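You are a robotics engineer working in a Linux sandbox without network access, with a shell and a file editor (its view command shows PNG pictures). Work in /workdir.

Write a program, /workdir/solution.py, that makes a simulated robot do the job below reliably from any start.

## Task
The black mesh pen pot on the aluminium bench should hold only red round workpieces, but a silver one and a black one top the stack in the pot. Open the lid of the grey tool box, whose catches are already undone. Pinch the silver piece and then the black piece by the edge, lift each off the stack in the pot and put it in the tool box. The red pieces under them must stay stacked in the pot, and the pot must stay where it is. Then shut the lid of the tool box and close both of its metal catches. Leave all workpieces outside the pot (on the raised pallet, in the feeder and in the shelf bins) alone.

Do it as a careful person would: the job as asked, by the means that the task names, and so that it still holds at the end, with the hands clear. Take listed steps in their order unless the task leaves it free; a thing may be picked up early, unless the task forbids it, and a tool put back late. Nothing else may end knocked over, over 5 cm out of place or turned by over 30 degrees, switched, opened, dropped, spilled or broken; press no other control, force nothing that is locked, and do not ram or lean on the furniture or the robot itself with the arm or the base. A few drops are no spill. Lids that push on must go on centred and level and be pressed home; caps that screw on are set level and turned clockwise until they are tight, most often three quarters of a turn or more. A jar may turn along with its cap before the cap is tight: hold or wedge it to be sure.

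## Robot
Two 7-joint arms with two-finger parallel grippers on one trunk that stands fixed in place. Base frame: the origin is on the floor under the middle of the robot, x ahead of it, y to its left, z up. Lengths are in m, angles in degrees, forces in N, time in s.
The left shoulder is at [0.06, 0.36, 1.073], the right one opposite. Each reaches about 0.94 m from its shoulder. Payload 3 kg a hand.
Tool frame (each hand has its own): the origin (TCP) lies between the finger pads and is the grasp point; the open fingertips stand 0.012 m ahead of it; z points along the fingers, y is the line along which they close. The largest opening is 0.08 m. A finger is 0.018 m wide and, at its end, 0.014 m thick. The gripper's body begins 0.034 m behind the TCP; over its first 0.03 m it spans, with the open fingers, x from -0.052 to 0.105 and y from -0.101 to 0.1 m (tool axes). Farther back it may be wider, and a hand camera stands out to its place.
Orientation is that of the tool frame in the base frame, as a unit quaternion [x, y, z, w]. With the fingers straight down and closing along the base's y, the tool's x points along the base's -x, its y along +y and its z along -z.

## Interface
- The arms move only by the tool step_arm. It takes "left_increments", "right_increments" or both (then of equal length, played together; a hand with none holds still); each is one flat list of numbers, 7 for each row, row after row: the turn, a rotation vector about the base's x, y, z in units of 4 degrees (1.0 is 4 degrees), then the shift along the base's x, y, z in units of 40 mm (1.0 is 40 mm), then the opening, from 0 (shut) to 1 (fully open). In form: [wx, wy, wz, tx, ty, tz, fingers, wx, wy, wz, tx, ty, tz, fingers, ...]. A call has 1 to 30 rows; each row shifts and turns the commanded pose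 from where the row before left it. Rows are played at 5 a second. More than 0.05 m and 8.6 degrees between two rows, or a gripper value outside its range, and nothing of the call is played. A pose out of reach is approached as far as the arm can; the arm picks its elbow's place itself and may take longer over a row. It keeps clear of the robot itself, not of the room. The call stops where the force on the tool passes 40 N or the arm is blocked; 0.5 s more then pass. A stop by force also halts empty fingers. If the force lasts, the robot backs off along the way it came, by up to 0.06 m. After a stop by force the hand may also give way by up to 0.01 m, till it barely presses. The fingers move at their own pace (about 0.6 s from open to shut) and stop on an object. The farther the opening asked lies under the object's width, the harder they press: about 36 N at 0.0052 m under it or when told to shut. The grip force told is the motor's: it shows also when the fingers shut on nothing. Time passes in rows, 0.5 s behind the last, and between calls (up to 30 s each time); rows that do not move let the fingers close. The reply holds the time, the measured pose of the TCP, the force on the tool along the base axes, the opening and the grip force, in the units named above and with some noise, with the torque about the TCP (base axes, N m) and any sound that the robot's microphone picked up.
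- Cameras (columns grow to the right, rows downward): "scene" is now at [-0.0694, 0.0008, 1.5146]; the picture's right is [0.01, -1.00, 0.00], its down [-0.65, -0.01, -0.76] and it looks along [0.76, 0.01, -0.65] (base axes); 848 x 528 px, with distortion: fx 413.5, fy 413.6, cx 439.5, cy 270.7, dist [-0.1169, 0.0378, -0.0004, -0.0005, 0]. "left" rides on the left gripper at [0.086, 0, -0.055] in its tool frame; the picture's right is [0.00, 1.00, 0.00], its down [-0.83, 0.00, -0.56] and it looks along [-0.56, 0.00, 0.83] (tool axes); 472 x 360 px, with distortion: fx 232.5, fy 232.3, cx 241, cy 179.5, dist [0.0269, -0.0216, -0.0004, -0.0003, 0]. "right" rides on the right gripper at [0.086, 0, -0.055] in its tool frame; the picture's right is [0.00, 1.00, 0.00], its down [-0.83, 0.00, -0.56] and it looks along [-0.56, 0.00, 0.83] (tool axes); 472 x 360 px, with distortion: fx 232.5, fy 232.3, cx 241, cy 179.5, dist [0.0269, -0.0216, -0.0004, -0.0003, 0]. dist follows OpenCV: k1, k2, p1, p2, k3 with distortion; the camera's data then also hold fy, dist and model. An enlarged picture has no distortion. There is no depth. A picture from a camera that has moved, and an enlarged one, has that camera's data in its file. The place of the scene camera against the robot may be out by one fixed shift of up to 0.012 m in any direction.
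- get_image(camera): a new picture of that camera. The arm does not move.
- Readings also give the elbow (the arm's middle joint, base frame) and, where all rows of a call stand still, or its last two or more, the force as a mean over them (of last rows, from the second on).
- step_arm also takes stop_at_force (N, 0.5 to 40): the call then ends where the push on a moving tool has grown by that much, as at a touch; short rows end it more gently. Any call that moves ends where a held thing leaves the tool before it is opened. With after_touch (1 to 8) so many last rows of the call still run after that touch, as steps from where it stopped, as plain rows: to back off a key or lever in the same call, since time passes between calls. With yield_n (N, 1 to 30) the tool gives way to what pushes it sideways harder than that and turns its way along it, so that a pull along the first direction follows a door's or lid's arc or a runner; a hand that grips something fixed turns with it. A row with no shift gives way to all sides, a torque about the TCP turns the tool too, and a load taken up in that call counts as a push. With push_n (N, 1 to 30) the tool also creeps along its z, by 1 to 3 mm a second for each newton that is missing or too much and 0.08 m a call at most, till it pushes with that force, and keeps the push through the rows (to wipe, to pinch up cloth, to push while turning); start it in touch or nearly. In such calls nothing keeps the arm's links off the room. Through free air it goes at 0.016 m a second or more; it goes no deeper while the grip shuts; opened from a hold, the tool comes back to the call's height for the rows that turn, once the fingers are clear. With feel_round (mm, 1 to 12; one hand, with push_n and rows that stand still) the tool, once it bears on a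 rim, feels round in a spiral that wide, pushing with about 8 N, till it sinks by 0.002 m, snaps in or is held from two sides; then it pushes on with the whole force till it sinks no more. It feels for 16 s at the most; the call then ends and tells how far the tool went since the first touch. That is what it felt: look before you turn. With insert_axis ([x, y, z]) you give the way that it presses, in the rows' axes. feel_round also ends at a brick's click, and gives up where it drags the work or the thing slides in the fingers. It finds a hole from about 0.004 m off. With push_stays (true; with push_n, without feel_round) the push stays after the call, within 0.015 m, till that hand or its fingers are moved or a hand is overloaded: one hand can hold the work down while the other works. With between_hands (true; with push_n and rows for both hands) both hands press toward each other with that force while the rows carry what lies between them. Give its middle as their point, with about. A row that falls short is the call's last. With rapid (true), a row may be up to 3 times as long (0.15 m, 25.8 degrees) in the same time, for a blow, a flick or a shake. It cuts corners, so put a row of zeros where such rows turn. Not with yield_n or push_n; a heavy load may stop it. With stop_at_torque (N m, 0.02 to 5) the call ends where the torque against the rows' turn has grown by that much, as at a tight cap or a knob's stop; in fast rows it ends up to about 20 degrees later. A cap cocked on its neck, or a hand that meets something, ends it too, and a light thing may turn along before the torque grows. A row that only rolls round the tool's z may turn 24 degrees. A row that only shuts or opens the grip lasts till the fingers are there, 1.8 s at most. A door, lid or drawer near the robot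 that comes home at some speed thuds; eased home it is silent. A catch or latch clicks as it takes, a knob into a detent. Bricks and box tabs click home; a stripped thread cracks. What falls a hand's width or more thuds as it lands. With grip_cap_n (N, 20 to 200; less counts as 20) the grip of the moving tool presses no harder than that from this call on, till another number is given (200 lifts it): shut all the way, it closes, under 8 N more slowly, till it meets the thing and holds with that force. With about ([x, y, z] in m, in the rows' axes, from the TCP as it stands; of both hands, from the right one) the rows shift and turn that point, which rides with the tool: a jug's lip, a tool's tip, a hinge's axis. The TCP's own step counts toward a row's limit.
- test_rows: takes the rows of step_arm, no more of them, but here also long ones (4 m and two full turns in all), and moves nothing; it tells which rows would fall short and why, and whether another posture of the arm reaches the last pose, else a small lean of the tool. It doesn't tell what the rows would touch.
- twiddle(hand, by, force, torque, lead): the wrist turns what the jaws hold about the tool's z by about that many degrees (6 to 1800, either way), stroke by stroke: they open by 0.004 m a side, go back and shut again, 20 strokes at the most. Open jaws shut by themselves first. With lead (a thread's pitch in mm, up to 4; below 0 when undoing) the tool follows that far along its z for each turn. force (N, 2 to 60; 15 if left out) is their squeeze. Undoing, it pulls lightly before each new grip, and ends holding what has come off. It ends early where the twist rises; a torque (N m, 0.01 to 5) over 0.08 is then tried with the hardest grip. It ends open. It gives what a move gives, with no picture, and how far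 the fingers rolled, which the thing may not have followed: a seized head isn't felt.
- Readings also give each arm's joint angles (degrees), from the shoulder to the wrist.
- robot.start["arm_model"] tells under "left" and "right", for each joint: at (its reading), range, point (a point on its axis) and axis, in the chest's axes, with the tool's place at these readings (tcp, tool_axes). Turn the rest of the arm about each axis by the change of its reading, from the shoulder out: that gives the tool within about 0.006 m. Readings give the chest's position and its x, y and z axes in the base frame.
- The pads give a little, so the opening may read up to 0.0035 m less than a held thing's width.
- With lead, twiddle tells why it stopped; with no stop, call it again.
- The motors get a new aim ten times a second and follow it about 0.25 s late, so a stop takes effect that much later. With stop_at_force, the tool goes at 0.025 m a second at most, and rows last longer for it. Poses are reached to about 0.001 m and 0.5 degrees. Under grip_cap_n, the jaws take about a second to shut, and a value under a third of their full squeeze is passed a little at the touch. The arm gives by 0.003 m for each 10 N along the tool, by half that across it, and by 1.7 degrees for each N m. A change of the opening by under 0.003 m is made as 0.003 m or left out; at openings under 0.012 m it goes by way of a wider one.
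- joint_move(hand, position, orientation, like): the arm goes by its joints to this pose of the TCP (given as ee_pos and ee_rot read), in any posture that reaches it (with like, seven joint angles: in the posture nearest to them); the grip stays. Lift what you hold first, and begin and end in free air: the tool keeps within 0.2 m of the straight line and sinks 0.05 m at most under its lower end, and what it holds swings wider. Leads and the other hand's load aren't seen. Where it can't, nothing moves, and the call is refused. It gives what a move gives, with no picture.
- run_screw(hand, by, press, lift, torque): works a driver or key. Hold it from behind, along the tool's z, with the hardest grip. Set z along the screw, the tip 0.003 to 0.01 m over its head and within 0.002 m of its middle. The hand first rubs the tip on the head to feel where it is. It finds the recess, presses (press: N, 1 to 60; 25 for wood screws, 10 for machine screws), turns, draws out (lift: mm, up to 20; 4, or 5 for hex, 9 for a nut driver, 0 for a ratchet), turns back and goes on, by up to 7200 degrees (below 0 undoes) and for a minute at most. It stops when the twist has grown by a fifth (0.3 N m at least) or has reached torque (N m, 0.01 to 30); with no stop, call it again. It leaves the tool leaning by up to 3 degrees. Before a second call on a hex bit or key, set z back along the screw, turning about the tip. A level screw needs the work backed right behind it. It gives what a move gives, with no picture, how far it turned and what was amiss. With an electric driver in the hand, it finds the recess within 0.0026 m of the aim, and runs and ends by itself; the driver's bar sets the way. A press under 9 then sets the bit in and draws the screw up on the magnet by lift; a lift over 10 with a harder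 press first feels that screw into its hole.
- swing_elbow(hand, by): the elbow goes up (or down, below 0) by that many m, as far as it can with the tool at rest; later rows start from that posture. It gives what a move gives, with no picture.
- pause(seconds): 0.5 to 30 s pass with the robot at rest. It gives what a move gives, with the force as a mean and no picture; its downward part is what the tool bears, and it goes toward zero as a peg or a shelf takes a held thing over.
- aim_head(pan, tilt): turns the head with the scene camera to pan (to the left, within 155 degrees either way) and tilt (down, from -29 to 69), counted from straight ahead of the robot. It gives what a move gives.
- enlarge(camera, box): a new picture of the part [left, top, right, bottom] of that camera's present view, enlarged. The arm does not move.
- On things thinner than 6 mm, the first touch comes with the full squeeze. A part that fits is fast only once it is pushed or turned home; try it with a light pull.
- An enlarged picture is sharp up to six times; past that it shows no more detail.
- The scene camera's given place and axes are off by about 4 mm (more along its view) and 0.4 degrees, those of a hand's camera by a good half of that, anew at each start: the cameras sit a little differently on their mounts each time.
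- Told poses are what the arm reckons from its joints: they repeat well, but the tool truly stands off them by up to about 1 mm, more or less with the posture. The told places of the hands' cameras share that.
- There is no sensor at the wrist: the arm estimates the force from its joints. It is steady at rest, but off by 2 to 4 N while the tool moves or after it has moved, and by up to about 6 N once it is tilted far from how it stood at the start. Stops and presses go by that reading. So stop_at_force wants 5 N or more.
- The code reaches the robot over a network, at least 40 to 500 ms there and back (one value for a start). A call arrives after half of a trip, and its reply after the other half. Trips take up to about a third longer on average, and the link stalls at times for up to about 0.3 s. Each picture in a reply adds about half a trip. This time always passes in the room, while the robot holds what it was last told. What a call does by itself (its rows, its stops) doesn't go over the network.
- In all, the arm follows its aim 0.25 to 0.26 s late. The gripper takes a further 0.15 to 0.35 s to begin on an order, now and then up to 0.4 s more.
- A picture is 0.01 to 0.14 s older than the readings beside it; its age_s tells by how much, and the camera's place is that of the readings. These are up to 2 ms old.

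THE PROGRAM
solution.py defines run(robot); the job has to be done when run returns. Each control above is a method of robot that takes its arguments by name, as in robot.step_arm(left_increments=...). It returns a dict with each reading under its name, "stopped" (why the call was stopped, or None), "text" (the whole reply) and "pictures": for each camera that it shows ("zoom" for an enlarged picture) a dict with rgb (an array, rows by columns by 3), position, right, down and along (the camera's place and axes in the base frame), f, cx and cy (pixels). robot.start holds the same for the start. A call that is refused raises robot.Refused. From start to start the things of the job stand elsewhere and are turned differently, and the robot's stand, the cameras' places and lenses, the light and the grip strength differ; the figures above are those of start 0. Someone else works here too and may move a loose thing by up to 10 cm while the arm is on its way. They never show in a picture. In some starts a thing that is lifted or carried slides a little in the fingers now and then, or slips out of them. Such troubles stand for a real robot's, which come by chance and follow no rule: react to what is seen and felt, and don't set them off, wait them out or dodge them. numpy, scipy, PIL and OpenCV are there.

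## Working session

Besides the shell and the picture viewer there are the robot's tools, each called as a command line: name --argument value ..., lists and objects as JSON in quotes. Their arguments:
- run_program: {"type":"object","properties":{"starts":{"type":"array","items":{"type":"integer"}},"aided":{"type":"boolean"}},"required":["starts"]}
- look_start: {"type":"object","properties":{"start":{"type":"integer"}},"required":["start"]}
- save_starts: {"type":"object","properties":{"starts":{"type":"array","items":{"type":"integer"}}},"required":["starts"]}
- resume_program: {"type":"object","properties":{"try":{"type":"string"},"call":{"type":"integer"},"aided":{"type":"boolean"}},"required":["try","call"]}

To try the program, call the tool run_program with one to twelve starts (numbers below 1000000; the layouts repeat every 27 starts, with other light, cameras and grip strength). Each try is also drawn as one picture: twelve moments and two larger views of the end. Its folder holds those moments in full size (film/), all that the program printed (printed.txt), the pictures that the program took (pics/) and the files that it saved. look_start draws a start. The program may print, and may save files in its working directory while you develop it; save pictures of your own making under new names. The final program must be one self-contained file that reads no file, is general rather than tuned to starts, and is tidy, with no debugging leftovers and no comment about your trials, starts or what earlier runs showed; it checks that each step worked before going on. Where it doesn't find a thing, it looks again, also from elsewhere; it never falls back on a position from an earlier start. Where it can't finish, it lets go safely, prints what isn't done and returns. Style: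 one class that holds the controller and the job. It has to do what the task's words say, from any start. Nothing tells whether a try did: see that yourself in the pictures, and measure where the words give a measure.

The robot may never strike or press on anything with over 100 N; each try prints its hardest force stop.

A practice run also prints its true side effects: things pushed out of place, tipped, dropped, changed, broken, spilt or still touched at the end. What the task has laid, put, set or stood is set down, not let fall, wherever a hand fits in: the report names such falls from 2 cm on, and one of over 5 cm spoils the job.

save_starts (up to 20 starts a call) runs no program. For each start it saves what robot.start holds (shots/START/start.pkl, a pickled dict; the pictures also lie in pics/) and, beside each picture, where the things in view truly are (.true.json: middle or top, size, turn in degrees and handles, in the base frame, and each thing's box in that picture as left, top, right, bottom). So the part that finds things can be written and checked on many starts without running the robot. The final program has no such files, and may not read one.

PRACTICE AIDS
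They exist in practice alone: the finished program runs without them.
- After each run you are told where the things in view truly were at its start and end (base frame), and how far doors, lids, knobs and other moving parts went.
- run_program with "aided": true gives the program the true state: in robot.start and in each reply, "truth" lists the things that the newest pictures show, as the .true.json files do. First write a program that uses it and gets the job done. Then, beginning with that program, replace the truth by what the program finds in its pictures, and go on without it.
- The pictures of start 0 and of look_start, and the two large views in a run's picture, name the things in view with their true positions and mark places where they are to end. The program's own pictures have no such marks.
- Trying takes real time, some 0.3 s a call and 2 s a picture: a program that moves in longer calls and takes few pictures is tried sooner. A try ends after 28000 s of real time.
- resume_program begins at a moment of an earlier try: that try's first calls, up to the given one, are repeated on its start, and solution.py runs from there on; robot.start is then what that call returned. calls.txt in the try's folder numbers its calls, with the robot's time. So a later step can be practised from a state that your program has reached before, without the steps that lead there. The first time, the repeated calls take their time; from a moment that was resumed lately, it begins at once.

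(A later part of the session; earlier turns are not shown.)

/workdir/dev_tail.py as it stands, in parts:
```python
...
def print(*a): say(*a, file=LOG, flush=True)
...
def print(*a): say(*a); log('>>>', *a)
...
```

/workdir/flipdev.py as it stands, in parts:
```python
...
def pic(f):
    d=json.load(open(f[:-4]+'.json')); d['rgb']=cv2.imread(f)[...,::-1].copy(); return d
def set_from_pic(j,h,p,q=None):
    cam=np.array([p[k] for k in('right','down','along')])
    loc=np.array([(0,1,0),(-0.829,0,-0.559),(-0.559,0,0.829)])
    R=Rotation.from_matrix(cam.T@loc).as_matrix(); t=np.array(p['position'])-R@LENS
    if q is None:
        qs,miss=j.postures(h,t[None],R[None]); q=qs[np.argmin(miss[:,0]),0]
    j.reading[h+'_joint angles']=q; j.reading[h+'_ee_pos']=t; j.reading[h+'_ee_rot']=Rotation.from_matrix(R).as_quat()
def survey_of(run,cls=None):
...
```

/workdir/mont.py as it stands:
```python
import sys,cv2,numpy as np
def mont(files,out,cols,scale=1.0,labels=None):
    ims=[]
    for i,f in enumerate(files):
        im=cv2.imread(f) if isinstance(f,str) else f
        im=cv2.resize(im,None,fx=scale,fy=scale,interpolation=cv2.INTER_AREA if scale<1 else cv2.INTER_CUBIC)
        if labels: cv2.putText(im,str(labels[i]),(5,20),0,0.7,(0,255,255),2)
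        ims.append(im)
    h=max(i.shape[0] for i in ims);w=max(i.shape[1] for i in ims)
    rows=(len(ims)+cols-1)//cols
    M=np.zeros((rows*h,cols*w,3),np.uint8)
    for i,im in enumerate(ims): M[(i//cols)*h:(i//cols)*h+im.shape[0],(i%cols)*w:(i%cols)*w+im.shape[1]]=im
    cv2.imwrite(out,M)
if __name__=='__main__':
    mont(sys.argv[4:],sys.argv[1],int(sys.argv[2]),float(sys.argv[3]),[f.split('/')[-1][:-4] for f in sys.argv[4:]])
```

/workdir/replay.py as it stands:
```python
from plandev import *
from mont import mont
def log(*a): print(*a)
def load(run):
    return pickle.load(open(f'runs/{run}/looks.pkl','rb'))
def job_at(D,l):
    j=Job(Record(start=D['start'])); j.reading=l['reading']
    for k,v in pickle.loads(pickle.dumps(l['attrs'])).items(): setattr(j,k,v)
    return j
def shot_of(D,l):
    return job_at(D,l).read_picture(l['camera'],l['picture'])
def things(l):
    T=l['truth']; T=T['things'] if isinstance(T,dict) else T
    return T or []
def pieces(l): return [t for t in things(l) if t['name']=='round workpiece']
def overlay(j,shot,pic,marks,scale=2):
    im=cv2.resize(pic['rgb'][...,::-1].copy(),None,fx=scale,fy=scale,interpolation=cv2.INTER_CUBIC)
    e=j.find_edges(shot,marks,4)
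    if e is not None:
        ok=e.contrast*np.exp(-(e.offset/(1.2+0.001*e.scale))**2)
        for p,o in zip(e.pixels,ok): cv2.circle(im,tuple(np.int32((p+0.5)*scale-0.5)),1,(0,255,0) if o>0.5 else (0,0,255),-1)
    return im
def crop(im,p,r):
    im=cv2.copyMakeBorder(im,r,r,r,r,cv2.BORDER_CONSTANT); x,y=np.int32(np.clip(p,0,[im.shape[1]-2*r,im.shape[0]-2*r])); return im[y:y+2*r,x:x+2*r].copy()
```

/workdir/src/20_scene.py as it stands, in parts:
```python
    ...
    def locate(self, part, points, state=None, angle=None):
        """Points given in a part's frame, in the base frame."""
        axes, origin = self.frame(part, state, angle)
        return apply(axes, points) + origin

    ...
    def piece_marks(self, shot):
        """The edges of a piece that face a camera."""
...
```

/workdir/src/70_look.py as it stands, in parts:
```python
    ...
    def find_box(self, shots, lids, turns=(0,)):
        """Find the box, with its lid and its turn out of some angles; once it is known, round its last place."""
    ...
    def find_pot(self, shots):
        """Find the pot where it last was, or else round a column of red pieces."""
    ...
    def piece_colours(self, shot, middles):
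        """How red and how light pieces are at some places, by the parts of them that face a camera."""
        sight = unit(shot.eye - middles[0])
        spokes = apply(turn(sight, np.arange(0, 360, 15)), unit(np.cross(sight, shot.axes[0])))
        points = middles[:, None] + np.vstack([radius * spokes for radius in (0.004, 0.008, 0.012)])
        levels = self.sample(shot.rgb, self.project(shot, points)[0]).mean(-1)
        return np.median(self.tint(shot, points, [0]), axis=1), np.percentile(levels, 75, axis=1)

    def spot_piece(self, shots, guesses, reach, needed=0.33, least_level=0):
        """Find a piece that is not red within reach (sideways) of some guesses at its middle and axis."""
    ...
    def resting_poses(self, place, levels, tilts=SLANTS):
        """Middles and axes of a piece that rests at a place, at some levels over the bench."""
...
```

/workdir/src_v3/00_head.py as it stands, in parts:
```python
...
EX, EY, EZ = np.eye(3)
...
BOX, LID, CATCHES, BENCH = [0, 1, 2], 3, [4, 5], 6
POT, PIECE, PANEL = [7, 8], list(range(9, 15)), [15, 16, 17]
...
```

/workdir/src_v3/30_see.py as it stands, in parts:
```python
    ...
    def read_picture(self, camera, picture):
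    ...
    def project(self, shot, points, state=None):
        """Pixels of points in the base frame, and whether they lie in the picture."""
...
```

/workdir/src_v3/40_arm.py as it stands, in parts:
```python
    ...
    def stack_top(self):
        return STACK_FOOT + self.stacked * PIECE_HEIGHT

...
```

View /workdir/v/a.png

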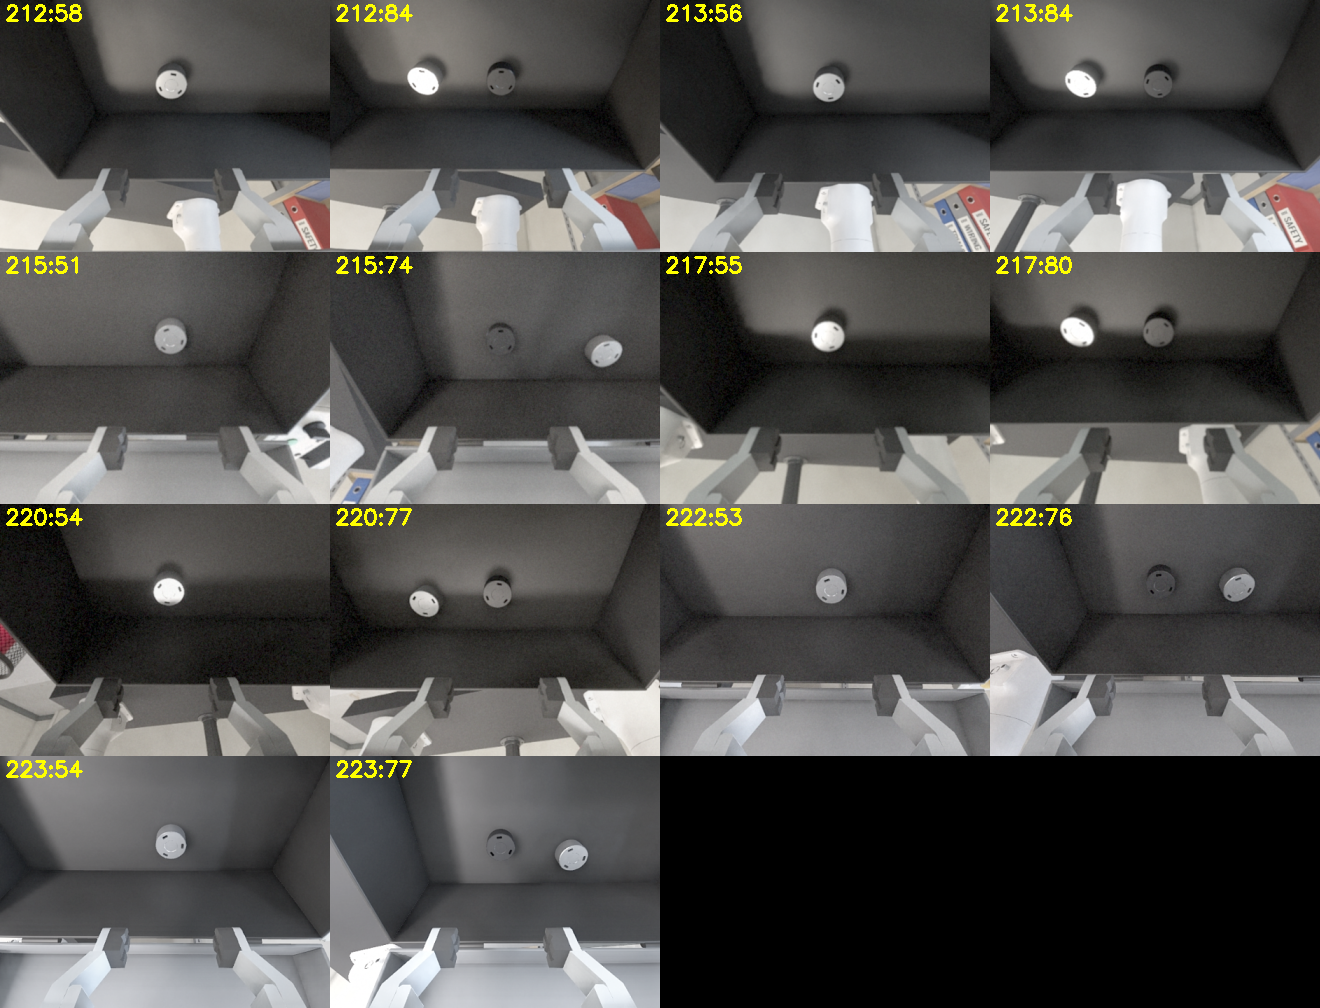

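run_program --starts '[224,225,226,11346,23459,34567,45681,56790,67802,78913,89024,90131]'

```text
start 224: the program ran to its end; ended at 234 s after 119 calls; force stops 0; side effects: none; picture: runs/035_start224/film.png
truly, at the start (base frame, m): tool box lid middle [0.463, -0.129, 0.946], turned to -0.0 degrees (shut 0.0, open 105.0); round workpiece middle [0.48, 0.21, 0.897], turned -90.0 degrees; tool box middle [0.464, -0.127, 0.841], turned -138.0 degrees; round workpiece middle [0.48, 0.21, 0.874], turned -90.0 degrees; tool box left catch middle [0.634, -0.123, 0.861], turned to 100.0 degrees (shut 0.0, open 100.0); tool box right catch middle [0.483, 0.042, 0.861], turned to 100.0 degrees (shut 0.0, open 100.0); round workpiece middle [0.48, 0.21, 0.852], turned -90.0 degrees
truly, at the end (base frame, m): tool box lid middle [0.459, -0.131, 0.946], turned to -0.0 degrees (shut 0.0, open 105.0); tool box middle [0.461, -0.13, 0.841], turned -138.0 degrees; tool box left catch middle [0.616, -0.141, 0.901], turned to 0.0 degrees (shut 0.0, open 100.0); tool box right catch middle [0.465, 0.025, 0.901], turned to 0.0 degrees (shut 0.0, open 100.0); round workpiece middle [0.48, 0.21, 0.852], turned -90.0 degrees
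truly, parts that move: tool box lid turns from 0 (shut) to 105 (open) degrees: -0 at the start, -0 to 105 on the way, -0 at the end; tool box left catch turns from 0 (shut) to 100 (open) degrees: 100 at the start, -0 to 100 on the way, 0 at the end; tool box right catch turns from 0 (shut) to 100 (open) degrees: 100 at the start, -0 to 100 on the way, 0 at the end; main switch turns from 0 (shut) to 90 (open) degrees: 0 at the start, 0 to 0 on the way, 0 at the end; FEED key slides from 0 (shut) to 2 (open) mm: -0 at the start, -0 to -0 on the way, -0 at the end; TEST key slides from 0 (shut) to 2 (open) mm: -0 at the start, -0 to -0 on the way, -0 at the end; emergency stop button slides from 0 (shut) to 6 (open) mm: 0 at the start, 0 to 0 on the way, 0 at the end; top bench drawer unit drawer slides from 0 (shut) to 455 (open) mm: 0 at the start, 0 to 0 on the way, 0 at the end
The job is done.

start 225: the program ran to its end; ended at 232 s after 121 calls; force stops 0; side effects: none; picture: runs/035_start225/film.png
truly, at the start (base frame, m): tool box lid middle [0.588, -0.069, 0.946], turned to -0.0 degrees (shut 0.0, open 105.0); round workpiece middle [0.58, 0.21, 0.897], turned -90.0 degrees; tool box middle [0.588, -0.067, 0.841], turned -107.0 degrees; round workpiece middle [0.58, 0.21, 0.874], turned -90.0 degrees; tool box left catch middle [0.732, 0.023, 0.861], turned to 100.0 degrees (shut 0.0, open 100.0); tool box right catch middle [0.518, 0.088, 0.861], turned to 100.0 degrees (shut 0.0, open 100.0); round workpiece middle [0.58, 0.21, 0.852], turned -90.0 degrees
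truly, at the end (base frame, m): tool box lid middle [0.584, -0.074, 0.946], turned to -0.0 degrees (shut 0.0, open 105.0); tool box middle [0.585, -0.072, 0.841], turned -107.0 degrees; tool box right catch middle [0.508, 0.063, 0.901], turned to 0.0 degrees (shut 0.0, open 100.0); round workpiece middle [0.58, 0.21, 0.852], turned -90.0 degrees
truly, parts that move: tool box lid turns from 0 (shut) to 105 (open) degrees: -0 at the start, -0 to 105 on the way, -0 at the end; tool box left catch turns from 0 (shut) to 100 (open) degrees: 100 at the start, -0 to 100 on the way, 0 at the end; tool box right catch turns from 0 (shut) to 100 (open) degrees: 100 at the start, -0 to 100 on the way, 0 at the end; main switch turns from 0 (shut) to 90 (open) degrees: 0 at the start, 0 to 0 on the way, 0 at the end; top bench drawer unit drawer slides from 0 (shut) to 455 (open) mm: 0 at the start, 0 to 0 on the way, 0 at the end; FEED key slides from 0 (shut) to 2 (open) mm: -0 at the start, -0 to -0 on the way, -0 at the end; TEST key slides from 0 (shut) to 2 (open) mm: -0 at the start, -0 to -0 on the way, -0 at the end; emergency stop button slides from 0 (shut) to 6 (open) mm: 0 at the start, 0 to 0 on the way, 0 at the end
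The job is done.

start 226: the program ran to its end; ended at 226 s after 123 calls; force stops 0; side effects: none; picture: runs/035_start226/film.png
truly, at the start (base frame, m): tool box lid middle [0.471, -0.044, 0.946], turned to -0.0 degrees (shut 0.0, open 105.0); round workpiece middle [0.48, 0.26, 0.897], turned -90.0 degrees; tool box middle [0.469, -0.045, 0.841], turned 21.0 degrees; round workpiece middle [0.48, 0.26, 0.874], turned -90.0 degrees; tool box left catch middle [0.31, 0.015, 0.861], turned to 100.0 degrees (shut 0.0, open 100.0); tool box right catch middle [0.389, -0.195, 0.861], turned to 100.0 degrees (shut 0.0, open 100.0); round workpiece middle [0.48, 0.26, 0.852], turned -90.0 degrees
truly, at the end (base frame, m): tool box lid middle [0.475, -0.043, 0.946], turned to -0.0 degrees (shut 0.0, open 105.0); tool box middle [0.473, -0.044, 0.841], turned 21.0 degrees; tool box left catch middle [0.333, 0.023, 0.901], turned to 0.0 degrees (shut 0.0, open 100.0); tool box right catch middle [0.412, -0.186, 0.901], turned to 0.0 degrees (shut 0.0, open 100.0); round workpiece middle [0.48, 0.26, 0.852], turned -90.0 degrees
truly, parts that move: tool box lid turns from 0 (shut) to 105 (open) degrees: -0 at the start, -0 to 105 on the way, -0 at the end; tool box left catch turns from 0 (shut) to 100 (open) degrees: 100 at the start, -0 to 100 on the way, 0 at the end; tool box right catch turns from 0 (shut) to 100 (open) degrees: 100 at the start, -0 to 100 on the way, 0 at the end; main switch turns from 0 (shut) to 90 (open) degrees: 0 at the start, 0 to 0 on the way, 0 at the end; FEED key slides from 0 (shut) to 2 (open) mm: -0 at the start, -0 to -0 on the way, -0 at the end; TEST key slides from 0 (shut) to 2 (open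) mm: -0 at the start, -0 to -0 on the way, -0 at the end; emergency stop button slides from 0 (shut) to 6 (open) mm: 0 at the start, 0 to 0 on the way, 0 at the end; top bench drawer unit drawer slides from 0 (shut) to 455 (open) mm: 0 at the start, 0 to 0 on the way, 0 at the end
The job is done.

start 11346: the program ran to its end; ended at 273 s after 122 calls; force stops 0; side effects: none; picture: runs/035_start11346/film.png
truly, at the start (base frame, m): tool box lid middle [0.5, -0.043, 0.946], turned to -0.0 degrees (shut 0.0, open 105.0); round workpiece middle [0.48, 0.21, 0.897], turned -90.0 degrees; tool box middle [0.5, -0.041, 0.841], turned -93.0 degrees; round workpiece middle [0.48, 0.21, 0.874], turned -90.0 degrees; tool box left catch middle [0.619, 0.081, 0.861], turned to 100.0 degrees (shut 0.0, open 100.0); tool box right catch middle [0.395, 0.093, 0.861], turned to 100.0 degrees (shut 0.0, open 100.0); round workpiece middle [0.48, 0.21, 0.852], turned -90.0 degrees
truly, at the end (base frame, m): tool box lid middle [0.497, -0.053, 0.946], turned to -0.0 degrees (shut 0.0, open 105.0); tool box middle [0.497, -0.051, 0.841], turned -93.0 degrees; tool box left catch middle [0.614, 0.051, 0.901], turned to 0.0 degrees (shut 0.0, open 100.0); tool box right catch middle [0.39, 0.062, 0.901], turned to 0.0 degrees (shut 0.0, open 100.0); round workpiece middle [0.48, 0.21, 0.852], turned -90.0 degrees
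truly, parts that move: tool box lid turns from 0 (shut) to 105 (open) degrees: -0 at the start, -0 to 105 on the way, -0 at the end; tool box left catch turns from 0 (shut) to 100 (open) degrees: 100 at the start, -0 to 100 on the way, 0 at the end; tool box right catch turns from 0 (shut) to 100 (open) degrees: 100 at the start, -0 to 100 on the way, 0 at the end; main switch turns from 0 (shut) to 90 (open) degrees: 0 at the start, 0 to 0 on the way, 0 at the end; FEED key slides from 0 (shut) to 2 (open) mm: -0 at the start, -0 to -0 on the way, -0 at the end; emergency stop button slides from 0 (shut) to 6 (open) mm: 0 at the start, 0 to 0 on the way, 0 at the end; TEST key slides from 0 (shut) to 2 (open) mm: -0 at the start, -0 to -0 on the way, -0 at the end; top bench drawer unit drawer slides from 0 (shut) to 455 (open) mm: 0 at the start, 0 to 0 on the way, 0 at the end
The job is done.

start 23459: the program ran to its end; ended at 240 s after 118 calls; force stops 0; side effects: none; picture: runs/035_start23459/film.png
truly, at the start (base frame, m): tool box lid middle [0.564, -0.088, 0.946], turned to -0.0 degrees (shut 0.0, open 105.0); round workpiece middle [0.53, 0.21, 0.897], turned -90.0 degrees; tool box middle [0.562, -0.089, 0.841], turned 25.0 degrees; round workpiece middle [0.53, 0.21, 0.874], turned -90.0 degrees; tool box left catch middle [0.399, -0.043, 0.861], turned to 100.0 degrees (shut 0.0, open 100.0); tool box right catch middle [0.495, -0.245, 0.861], turned to 100.0 degrees (shut 0.0, open 100.0); round workpiece middle [0.53, 0.21, 0.852], turned -90.0 degrees
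truly, at the end (base frame, m): tool box lid middle [0.567, -0.086, 0.946], turned to -0.0 degrees (shut 0.0, open 105.0); tool box middle [0.565, -0.087, 0.841], turned 26.0 degrees; tool box left catch middle [0.42, -0.032, 0.901], turned to 0.0 degrees (shut 0.0, open 100.0); tool box right catch middle [0.516, -0.234, 0.901], turned to 0.0 degrees (shut 0.0, open 100.0); round workpiece middle [0.53, 0.21, 0.852], turned -90.0 degrees
truly, parts that move: tool box lid turns from 0 (shut) to 105 (open) degrees: -0 at the start, -0 to 105 on the way, -0 at the end; tool box left catch turns from 0 (shut) to 100 (open) degrees: 100 at the start, -0 to 100 on the way, 0 at the end; tool box right catch turns from 0 (shut) to 100 (open) degrees: 100 at the start, -0 to 100 on the way, 0 at the end; main switch turns from 0 (shut) to 90 (open) degrees: 0 at the start, 0 to 0 on the way, 0 at the end; FEED key slides from 0 (shut) to 2 (open) mm: -0 at the start, -0 to -0 on the way, -0 at the end; TEST key slides from 0 (shut) to 2 (open) mm: -0 at the start, -0 to -0 on the way, -0 at the end; emergency stop button slides from 0 (shut) to 6 (open) mm: 0 at the start, 0 to 0 on the way, 0 at the end; top bench drawer unit drawer slides from 0 (shut) to 455 (open) mm: 0 at the start, 0 to 0 on the way, 0 at the end
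The job is done.

start 34567: the program ran to its end; ended at 207 s after 116 calls; force stops 0; side effects: none; picture: runs/035_start34567/film.png
truly, at the start (base frame, m): tool box lid middle [0.468, 0.018, 0.946], turned to -0.0 degrees (shut 0.0, open 105.0); round workpiece middle [0.48, 0.26, 0.897], turned -90.0 degrees; tool box middle [0.468, 0.02, 0.841], turned -97.0 degrees; round workpiece middle [0.48, 0.26, 0.874], turned -90.0 degrees; tool box left catch middle [0.595, 0.134, 0.861], turned to 100.0 degrees (shut 0.0, open 100.0); tool box right catch middle [0.372, 0.16, 0.861], turned to 100.0 degrees (shut 0.0, open 100.0); round workpiece middle [0.48, 0.26, 0.852], turned -90.0 degrees
truly, at the end (base frame, m): tool box lid middle [0.469, 0.014, 0.946], turned to -0.0 degrees (shut 0.0, open 105.0); tool box middle [0.469, 0.016, 0.841], turned -97.0 degrees; tool box left catch middle [0.593, 0.109, 0.901], turned to 0.0 degrees (shut 0.0, open 100.0); tool box right catch middle [0.371, 0.136, 0.901], turned to 0.0 degrees (shut 0.0, open 100.0); round workpiece middle [0.48, 0.26, 0.852], turned -90.0 degrees
truly, parts that move: tool box lid turns from 0 (shut) to 105 (open) degrees: -0 at the start, -0 to 105 on the way, -0 at the end; tool box left catch turns from 0 (shut) to 100 (open) degrees: 100 at the start, -0 to 100 on the way, 0 at the end; tool box right catch turns from 0 (shut) to 100 (open) degrees: 100 at the start, -0 to 100 on the way, 0 at the end; main switch turns from 0 (shut) to 90 (open) degrees: 0 at the start, 0 to 0 on the way, 0 at the end; emergency stop button slides from 0 (shut) to 6 (open) mm: 0 at the start, 0 to 0 on the way, 0 at the end; FEED key slides from 0 (shut) to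 2 (open) mm: -0 at the start, -0 to -0 on the way, -0 at the end; TEST key slides from 0 (shut) to 2 (open) mm: -0 at the start, -0 to -0 on the way, -0 at the end; top bench drawer unit drawer slides from 0 (shut) to 455 (open) mm: 0 at the start, 0 to 0 on the way, 0 at the end
The job is done.

start 45681: the program ran to its end; ended at 264 s after 121 calls; force stops 0; side effects: none; picture: runs/035_start45681/film.png
truly, at the start (base frame, m): tool box lid middle [0.495, -0.199, 0.946], turned to -0.0 degrees (shut 0.0, open 105.0); round workpiece middle [0.53, 0.16, 0.897], turned -90.0 degrees; tool box middle [0.493, -0.2, 0.841], turned 23.0 degrees; round workpiece middle [0.53, 0.16, 0.874], turned -90.0 degrees; tool box left catch middle [0.332, -0.146, 0.861], turned to 100.0 degrees (shut 0.0, open 100.0); tool box right catch middle [0.419, -0.353, 0.861], turned to 100.0 degrees (shut 0.0, open 100.0); round workpiece middle [0.53, 0.16, 0.852], turned -90.0 degrees
truly, at the end (base frame, m): tool box lid middle [0.5, -0.197, 0.946], turned to -0.0 degrees (shut 0.0, open 105.0); tool box middle [0.499, -0.197, 0.841], turned 22.0 degrees; tool box left catch middle [0.357, -0.134, 0.901], turned to 0.0 degrees (shut 0.0, open 100.0); tool box right catch middle [0.442, -0.342, 0.901], turned to 0.0 degrees (shut 0.0, open 100.0); round workpiece middle [0.53, 0.16, 0.852], turned -90.0 degrees
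truly, parts that move: tool box lid turns from 0 (shut) to 105 (open) degrees: -0 at the start, -0 to 105 on the way, -0 at the end; tool box left catch turns from 0 (shut) to 100 (open) degrees: 100 at the start, -0 to 100 on the way, 0 at the end; tool box right catch turns from 0 (shut) to 100 (open) degrees: 100 at the start, -0 to 100 on the way, 0 at the end; main switch turns from 0 (shut) to 90 (open) degrees: 0 at the start, 0 to 0 on the way, 0 at the end; FEED key slides from 0 (shut) to 2 (open) mm: -0 at the start, -0 to -0 on the way, -0 at the end; TEST key slides from 0 (shut) to 2 (open) mm: -0 at the start, -0 to -0 on the way, -0 at the end; emergency stop button slides from 0 (shut) to 6 (open) mm: 0 at the start, 0 to 0 on the way, 0 at the end; top bench drawer unit drawer slides from 0 (shut) to 455 (open) mm: 0 at the start, 0 to 0 on the way, 0 at the end
The job is done.

start 56790: the program ran to its end; ended at 240 s after 119 calls; force stops 0; side effects: none; picture: runs/035_start56790/film.png
truly, at the start (base frame, m): tool box lid middle [0.588, -0.069, 0.946], turned to -0.0 degrees (shut 0.0, open 105.0); round workpiece middle [0.58, 0.21, 0.897], turned -90.0 degrees; tool box middle [0.588, -0.067, 0.841], turned -107.0 degrees; round workpiece middle [0.58, 0.21, 0.874], turned -90.0 degrees; tool box left catch middle [0.732, 0.023, 0.861], turned to 100.0 degrees (shut 0.0, open 100.0); tool box right catch middle [0.518, 0.088, 0.861], turned to 100.0 degrees (shut 0.0, open 100.0); round workpiece middle [0.58, 0.21, 0.852], turned -90.0 degrees; round workpiece middle [0.58, 0.21, 0.829], turned -90.0 degrees
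truly, at the end (base frame, m): tool box lid middle [0.585, -0.073, 0.946], turned to -0.0 degrees (shut 0.0, open 105.0); tool box middle [0.586, -0.071, 0.841], turned -107.0 degrees; tool box left catch middle [0.724, 0.0, 0.901], turned to 0.0 degrees (shut 0.0, open 100.0); tool box right catch middle [0.509, 0.064, 0.901], turned to 0.0 degrees (shut 0.0, open 100.0); round workpiece middle [0.58, 0.21, 0.852], turned -90.0 degrees
truly, parts that move: tool box lid turns from 0 (shut) to 105 (open) degrees: -0 at the start, -0 to 105 on the way, -0 at the end; tool box left catch turns from 0 (shut) to 100 (open) degrees: 100 at the start, -0 to 100 on the way, 0 at the end; tool box right catch turns from 0 (shut) to 100 (open) degrees: 100 at the start, -0 to 100 on the way, 0 at the end; main switch turns from 0 (shut) to 90 (open) degrees: 0 at the start, 0 to 0 on the way, 0 at the end; top bench drawer unit drawer slides from 0 (shut) to 455 (open) mm: 0 at the start, 0 to 0 on the way, 0 at the end; FEED key slides from 0 (shut) to 2 (open) mm: -0 at the start, -0 to -0 on the way, -0 at the end; TEST key slides from 0 (shut) to 2 (open) mm: -0 at the start, -0 to -0 on the way, -0 at the end; emergency stop button slides from 0 (shut) to 6 (open) mm: 0 at the start, 0 to 0 on the way, 0 at the end
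The job is done.

start 67802: the program ran to its end; ended at 262 s after 119 calls; force stops 0; side effects: none; picture: runs/035_start67802/film.png
truly, at the start (base frame, m): tool box lid middle [0.498, -0.134, 0.946], turned to -0.0 degrees (shut 0.0, open 105.0); round workpiece middle [0.53, 0.21, 0.897], turned -90.0 degrees; tool box middle [0.498, -0.136, 0.841], turned 89.0 degrees; round workpiece middle [0.53, 0.21, 0.874], turned -90.0 degrees; tool box left catch middle [0.383, -0.262, 0.861], turned to 100.0 degrees (shut 0.0, open 100.0); tool box right catch middle [0.607, -0.266, 0.861], turned to 100.0 degrees (shut 0.0, open 100.0); round workpiece middle [0.53, 0.21, 0.852], turned -90.0 degrees; round workpiece middle [0.53, 0.21, 0.829], turned -90.0 degrees
truly, at the end (base frame, m): tool box lid middle [0.5, -0.129, 0.946], turned to -0.0 degrees (shut 0.0, open 105.0); round workpiece middle [0.426, -0.166, 0.795], turned -91.0 degrees; tool box middle [0.5, -0.131, 0.841], turned 89.0 degrees; round workpiece middle [0.532, -0.167, 0.795], turned -99.0 degrees; tool box left catch middle [0.386, -0.236, 0.901], turned to 0.0 degrees (shut 0.0, open 100.0); tool box right catch middle [0.61, -0.24, 0.901], turned to 0.0 degrees (shut 0.0, open 100.0); round workpiece middle [0.53, 0.209, 0.852], turned -90.0 degrees
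truly, parts that move: tool box lid turns from 0 (shut) to 105 (open) degrees: -0 at the start, -0 to 105 on the way, -0 at the end; tool box left catch turns from 0 (shut) to 100 (open) degrees: 100 at the start, -0 to 100 on the way, 0 at the end; tool box right catch turns from 0 (shut) to 100 (open) degrees: 100 at the start, -0 to 100 on the way, 0 at the end; emergency stop button slides from 0 (shut) to 6 (open) mm: 0 at the start, 0 to 0 on the way, 0 at the end; TEST key slides from 0 (shut) to 2 (open) mm: -0 at the start, -0 to -0 on the way, -0 at the end; FEED key slides from 0 (shut) to 2 (open) mm: -0 at the start, -0 to -0 on the way, -0 at the end; main switch turns from 0 (shut) to 90 (open) degrees: 0 at the start, 0 to 0 on the way, 0 at the end; top bench drawer unit drawer slides from 0 (shut) to 455 (open) mm: 0 at the start, 0 to 0 on the way, 0 at the end
The job is done.

start 78913: the program ran to its end; ended at 236 s after 127 calls; force stops 0; side effects: none; picture: runs/035_start78913/film.png
truly, at the start (base frame, m): tool box lid middle [0.522, -0.161, 0.946], turned to -0.0 degrees (shut 0.0, open 105.0); round workpiece middle [0.53, 0.26, 0.897], turned -90.0 degrees; tool box middle [0.523, -0.163, 0.841], turned 100.0 degrees; round workpiece middle [0.53, 0.26, 0.874], turned -90.0 degrees; tool box left catch middle [0.436, -0.309, 0.861], turned to 100.0 degrees (shut 0.0, open 100.0); tool box right catch middle [0.656, -0.269, 0.861], turned to 100.0 degrees (shut 0.0, open 100.0); round workpiece middle [0.53, 0.26, 0.852], turned -90.0 degrees
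truly, at the end (base frame, m): tool box lid middle [0.523, -0.156, 0.946], turned to -0.0 degrees (shut 0.0, open 105.0); round workpiece middle [0.588, -0.108, 0.795], turned -119.0 degrees; tool box middle [0.523, -0.158, 0.841], turned 100.0 degrees; round workpiece middle [0.605, -0.18, 0.795], turned 170.0 degrees; tool box left catch middle [0.432, -0.284, 0.901], turned to 0.0 degrees (shut 0.0, open 100.0); tool box right catch middle [0.652, -0.244, 0.901], turned to 0.0 degrees (shut 0.0, open 100.0); round workpiece middle [0.53, 0.26, 0.852], turned -90.0 degrees
truly, parts that move: tool box lid turns from 0 (shut) to 105 (open) degrees: -0 at the start, -0 to 105 on the way, -0 at the end; tool box left catch turns from 0 (shut) to 100 (open) degrees: 100 at the start, -0 to 100 on the way, 0 at the end; tool box right catch turns from 0 (shut) to 100 (open) degrees: 100 at the start, -0 to 100 on the way, 0 at the end; emergency stop button slides from 0 (shut) to 6 (open) mm: 0 at the start, 0 to 0 on the way, 0 at the end; TEST key slides from 0 (shut) to 2 (open) mm: -0 at the start, -0 to -0 on the way, -0 at the end; main switch turns from 0 (shut) to 90 (open) degrees: 0 at the start, 0 to 0 on the way, 0 at the end; top bench drawer unit drawer slides from 0 (shut) to 455 (open) mm: 0 at the start, 0 to 0 on the way, 0 at the end; feeder pusher slides from 0 (shut) to 75 (open) mm: 0 at the start, 0 to 0 on the way, 0 at the end
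The job is done.

start 89024: the program ran to its end; ended at 223 s after 120 calls; force stops 0; side effects: none; picture: runs/035_start89024/film.png
truly, at the start (base frame, m): tool box lid middle [0.498, -0.134, 0.946], turned to -0.0 degrees (shut 0.0, open 105.0); round workpiece middle [0.53, 0.21, 0.897], turned -90.0 degrees; tool box middle [0.498, -0.136, 0.841], turned 89.0 degrees; round workpiece middle [0.53, 0.21, 0.874], turned -90.0 degrees; tool box left catch middle [0.383, -0.262, 0.861], turned to 100.0 degrees (shut 0.0, open 100.0); tool box right catch middle [0.607, -0.266, 0.861], turned to 100.0 degrees (shut 0.0, open 100.0); round workpiece middle [0.53, 0.21, 0.852], turned -90.0 degrees
truly, at the end (base frame, m): tool box lid middle [0.499, -0.128, 0.946], turned to -0.0 degrees (shut 0.0, open 105.0); round workpiece middle [0.424, -0.164, 0.795], turned -91.0 degrees; tool box middle [0.499, -0.13, 0.841], turned 89.0 degrees; round workpiece middle [0.53, -0.165, 0.795], turned -111.0 degrees; tool box left catch middle [0.385, -0.235, 0.901], turned to 0.0 degrees (shut 0.0, open 100.0); tool box right catch middle [0.609, -0.24, 0.901], turned to 0.0 degrees (shut 0.0, open 100.0); round workpiece middle [0.532, 0.21, 0.852], turned -91.0 degrees
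truly, parts that move: tool box lid turns from 0 (shut) to 105 (open) degrees: -0 at the start, -0 to 105 on the way, -0 at the end; tool box left catch turns from 0 (shut) to 100 (open) degrees: 100 at the start, -0 to 100 on the way, 0 at the end; tool box right catch turns from 0 (shut) to 100 (open) degrees: 100 at the start, -0 to 100 on the way, 0 at the end; emergency stop button slides from 0 (shut) to 6 (open) mm: 0 at the start, 0 to 0 on the way, 0 at the end; TEST key slides from 0 (shut) to 2 (open) mm: -0 at the start, -0 to -0 on the way, -0 at the end; FEED key slides from 0 (shut) to 2 (open) mm: -0 at the start, -0 to -0 on the way, -0 at the end; main switch turns from 0 (shut) to 90 (open) degrees: 0 at the start, 0 to 0 on the way, 0 at the end; top bench drawer unit drawer slides from 0 (shut) to 455 (open) mm: 0 at the start, 0 to 0 on the way, 0 at the end
The job is done.

start 90131: the program ran to its end; ended at 378 s after 182 calls; force stops 0; side effects: none; picture: runs/035_start90131/film.png
truly, at the start (base frame, m): tool box lid middle [0.498, -0.134, 0.946], turned to -0.0 degrees (shut 0.0, open 105.0); round workpiece middle [0.53, 0.21, 0.897], turned -90.0 degrees; tool box middle [0.498, -0.136, 0.841], turned 89.0 degrees; round workpiece middle [0.53, 0.21, 0.874], turned -90.0 degrees; tool box left catch middle [0.383, -0.262, 0.861], turned to 100.0 degrees (shut 0.0, open 100.0); tool box right catch middle [0.607, -0.266, 0.861], turned to 100.0 degrees (shut 0.0, open 100.0); round workpiece middle [0.53, 0.21, 0.852], turned -90.0 degrees
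truly, at the end (base frame, m): tool box lid middle [0.498, -0.127, 0.946], turned to -0.0 degrees (shut 0.0, open 105.0); round workpiece middle [0.425, -0.165, 0.795], turned -91.0 degrees; tool box middle [0.498, -0.129, 0.841], turned 89.0 degrees; round workpiece middle [0.531, -0.171, 0.795], turned -24.0 degrees; tool box left catch middle [0.385, -0.236, 0.901], turned to 0.0 degrees (shut 0.0, open 100.0); tool box right catch middle [0.609, -0.238, 0.901], turned to 0.0 degrees (shut 0.0, open 100.0); round workpiece middle [0.53, 0.21, 0.852], turned -90.0 degrees
truly, parts that move: tool box lid turns from 0 (shut) to 105 (open) degrees: -0 at the start, -0 to 105 on the way, -0 at the end; tool box left catch turns from 0 (shut) to 100 (open) degrees: 100 at the start, -0 to 100 on the way, 0 at the end; tool box right catch turns from 0 (shut) to 100 (open) degrees: 100 at the start, -0 to 100 on the way, 0 at the end; emergency stop button slides from 0 (shut) to 6 (open) mm: 0 at the start, 0 to 0 on the way, 0 at the end; TEST key slides from 0 (shut) to 2 (open) mm: -0 at the start, -0 to -0 on the way, -0 at the end; FEED key slides from 0 (shut) to 2 (open) mm: -0 at the start, -0 to -0 on the way, -0 at the end; main switch turns from 0 (shut) to 90 (open) degrees: 0 at the start, 0 to 0 on the way, 0 at the end; top bench drawer unit drawer slides from 0 (shut) to 455 (open) mm: 0 at the start, 0 to 0 on the way, 0 at the end
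While trying to put the black piece in the box: the piece slipped from the fingers.
While trying to put the black piece in the box: the black piece is not where it was expected.
The job is done.
```

```bash
cd /workdir; python3 - <<'EOF'
import glob,os,cv2,numpy as np
from mont import mont
def singles(run):
    fs=sorted(glob.glob(f'runs/{run}/pics/*.png'))[5:]; n=lambda f:int(os.path.basename(f)[:3])
    scenes=[n(f) for f in fs if 'scene' in f]
    return [f for f in fs if 'scene' not in f and n(f)-1 not in scenes and n(f)-2 not in scenes]
fs=[singles(f'035_start{s}')[-1] for s in (224,225,226,11346,23459,34567,45681,56790)]+singles('035_start90131')[2:]
mont([np.uint8(255*(cv2.imread(f)/255.)**0.6) for f in fs],'v/a.png',4,0.7,[f.split('start')[1].replace('/pics/',':')[:-4] for f in fs])
EOF
cmp solution.py runs/035_start224/solution.py && echo same-as-tested
```

```text
same-as-tested
```

View /workdir/v/a.png

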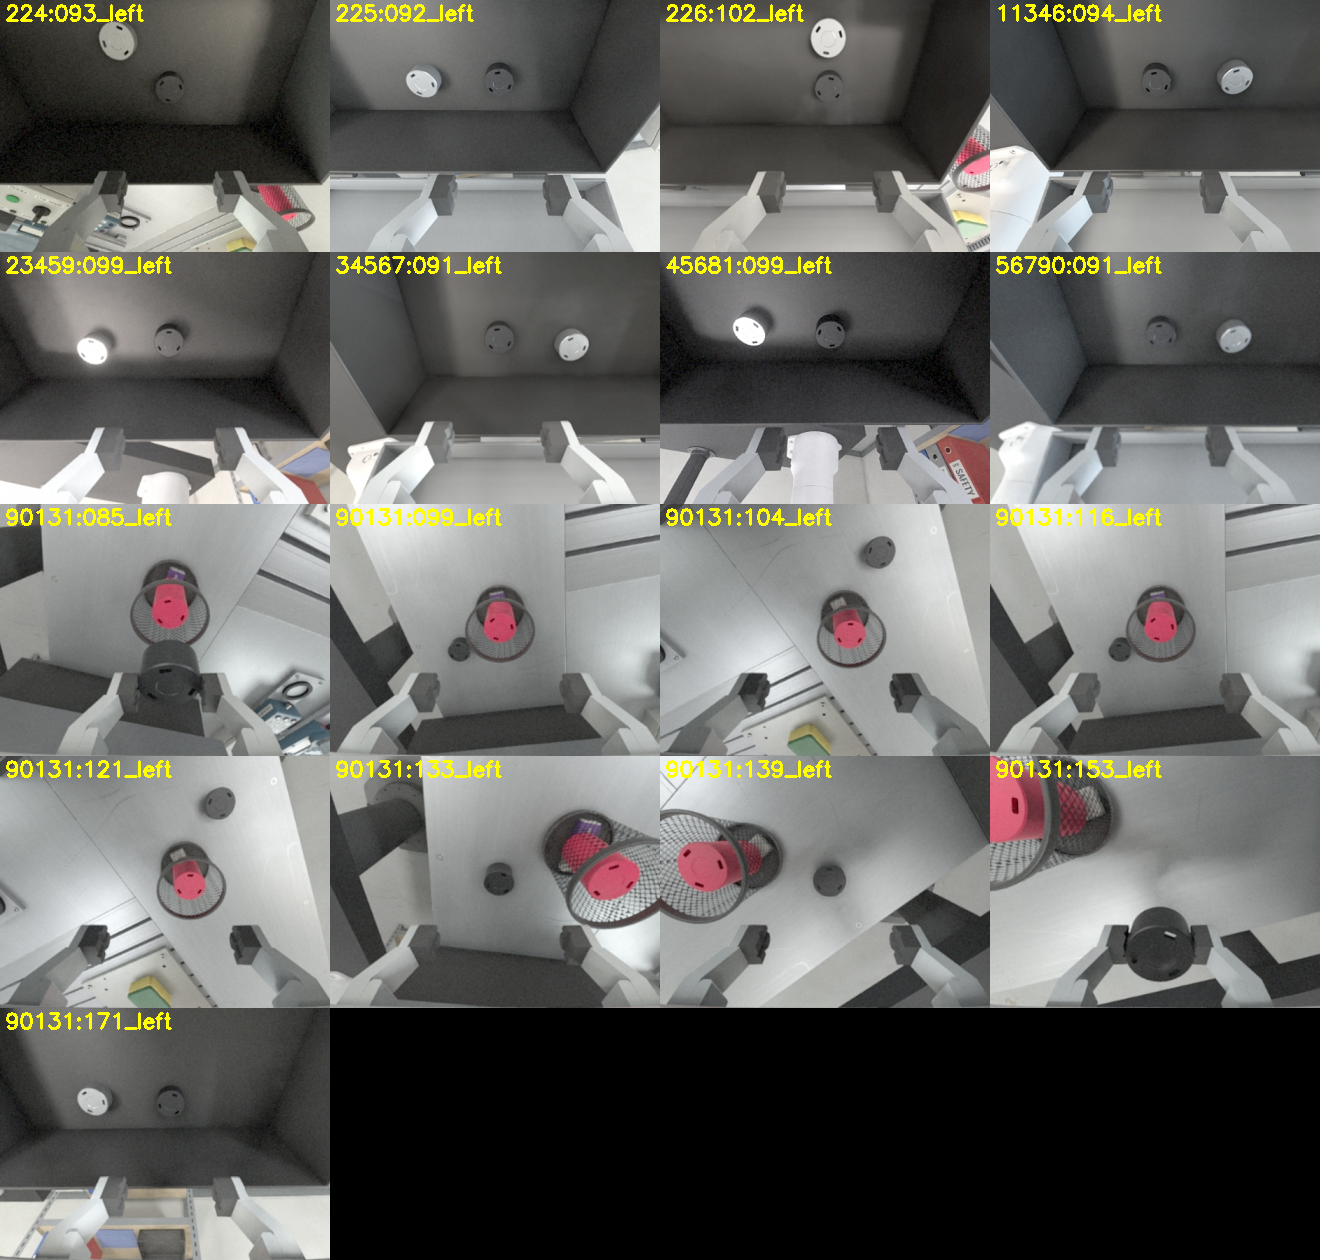

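```bash
cd /workdir; export OMP_NUM_THREADS=1; ls runs/035_start90131/pics/*.png | xargs -n1 basename | sed 's/.png//' | tr '\n' ' ' | cut -c250-; cat > t14.py <<'EOF'
from flipdev import *
run='035_start90131'
j,shots,P,(tb,tp),fs=survey_of(run,Spy)
j.find_box(shots,(0,),(0,180)); j.find_pot(shots); j.state[LID]=105; j.stacked=3
def get(n): return pic(glob.glob(f'runs/{run}/pics/{n:03d}_*.png')[0])
def shot(n):
    p=get(n); set_from_pic(j,'left',p); j.reading['left_width']=0.08; return j.read_picture('left',p),p
ims=[];lab=[]
for a,b in ((99,104),(116,121)):
    (s1,p1),(s2,p2)=shot(a),shot(b); j.find_pot([s1,s2])
    top,levels=j.locate('pot',j.stack_top()*EZ),j.stack_top()+np.arange(-0.024,0.017,0.008)
    ok=j.spot_piece([s1],j.resting_poses(top[:2],levels),0.035); print(a,ok,'%.2f'%max(n[0] for n in j.notes),np.round((j.state[PIECE[:3]]-top)*1e3),np.round(j.state[PIECE[3:]],2))
    ims.append(crop(overlay(j,s1,p1,j.piece_marks(s1),2.5),j.project(s1,top)[0]*2.5,200)); lab.append('%d alone'%a)
    ok=j.spot_piece([s2,s1],j.resting_poses(j.state[PIECE[:2]],levels),0.02,0.38); r,st,_=max(j.notes,key=lambda n:n[0]); j.state=st
    print(b,ok,'%.2f'%r,np.round((st[PIECE[:3]]-top)*1e3),np.round(st[PIECE[3:]],2),[np.round(j.piece_colours(s,st[None,PIECE[:3]]),2).ravel().tolist() for s in (s1,s2)])
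    for n,s,p in ((a,s1,p1),(b,s2,p2)): ims.append(crop(overlay(j,s,p,j.piece_marks(s),2.5),j.project(s,top)[0]*2.5,200)); lab.append(str(n))
mont(ims,'v/a.png',3,1.0,lab)
EOF
python3 t14.py
```

```text
 078_left 085_left 092_scene 093_left 094_right 099_left 104_left 107_scene 108_left 111_scene 112_left 113_right 116_left 121_left 126_scene 127_left 128_right 133_left 139_left 143_scene 144_left 147_scene 148_left 153_left 164_scene 165_left 171_left 179_scene 180_right 189_scene 190_right 192_scene 193_right 200_scene 201_right 
99 True 0.36 [-12. -21.   7.] [-0.24 -0.78  0.58]
104 False 0.34 [-12. -30. -13.] [-0.01 -0.01  1.  ] [[0.0, 69.01000213623047], [0.029999999329447746, 46.40999984741211]]
116 True 0.36 [ -3. -21.  -4.] [0.12 0.99 0.  ]
121 False 0.32 [-14. -29. -13.] [-0.01 -0.01  1.  ] [[0.0, 68.55999755859375], [0.029999999329447746, 51.939998626708984]]
```

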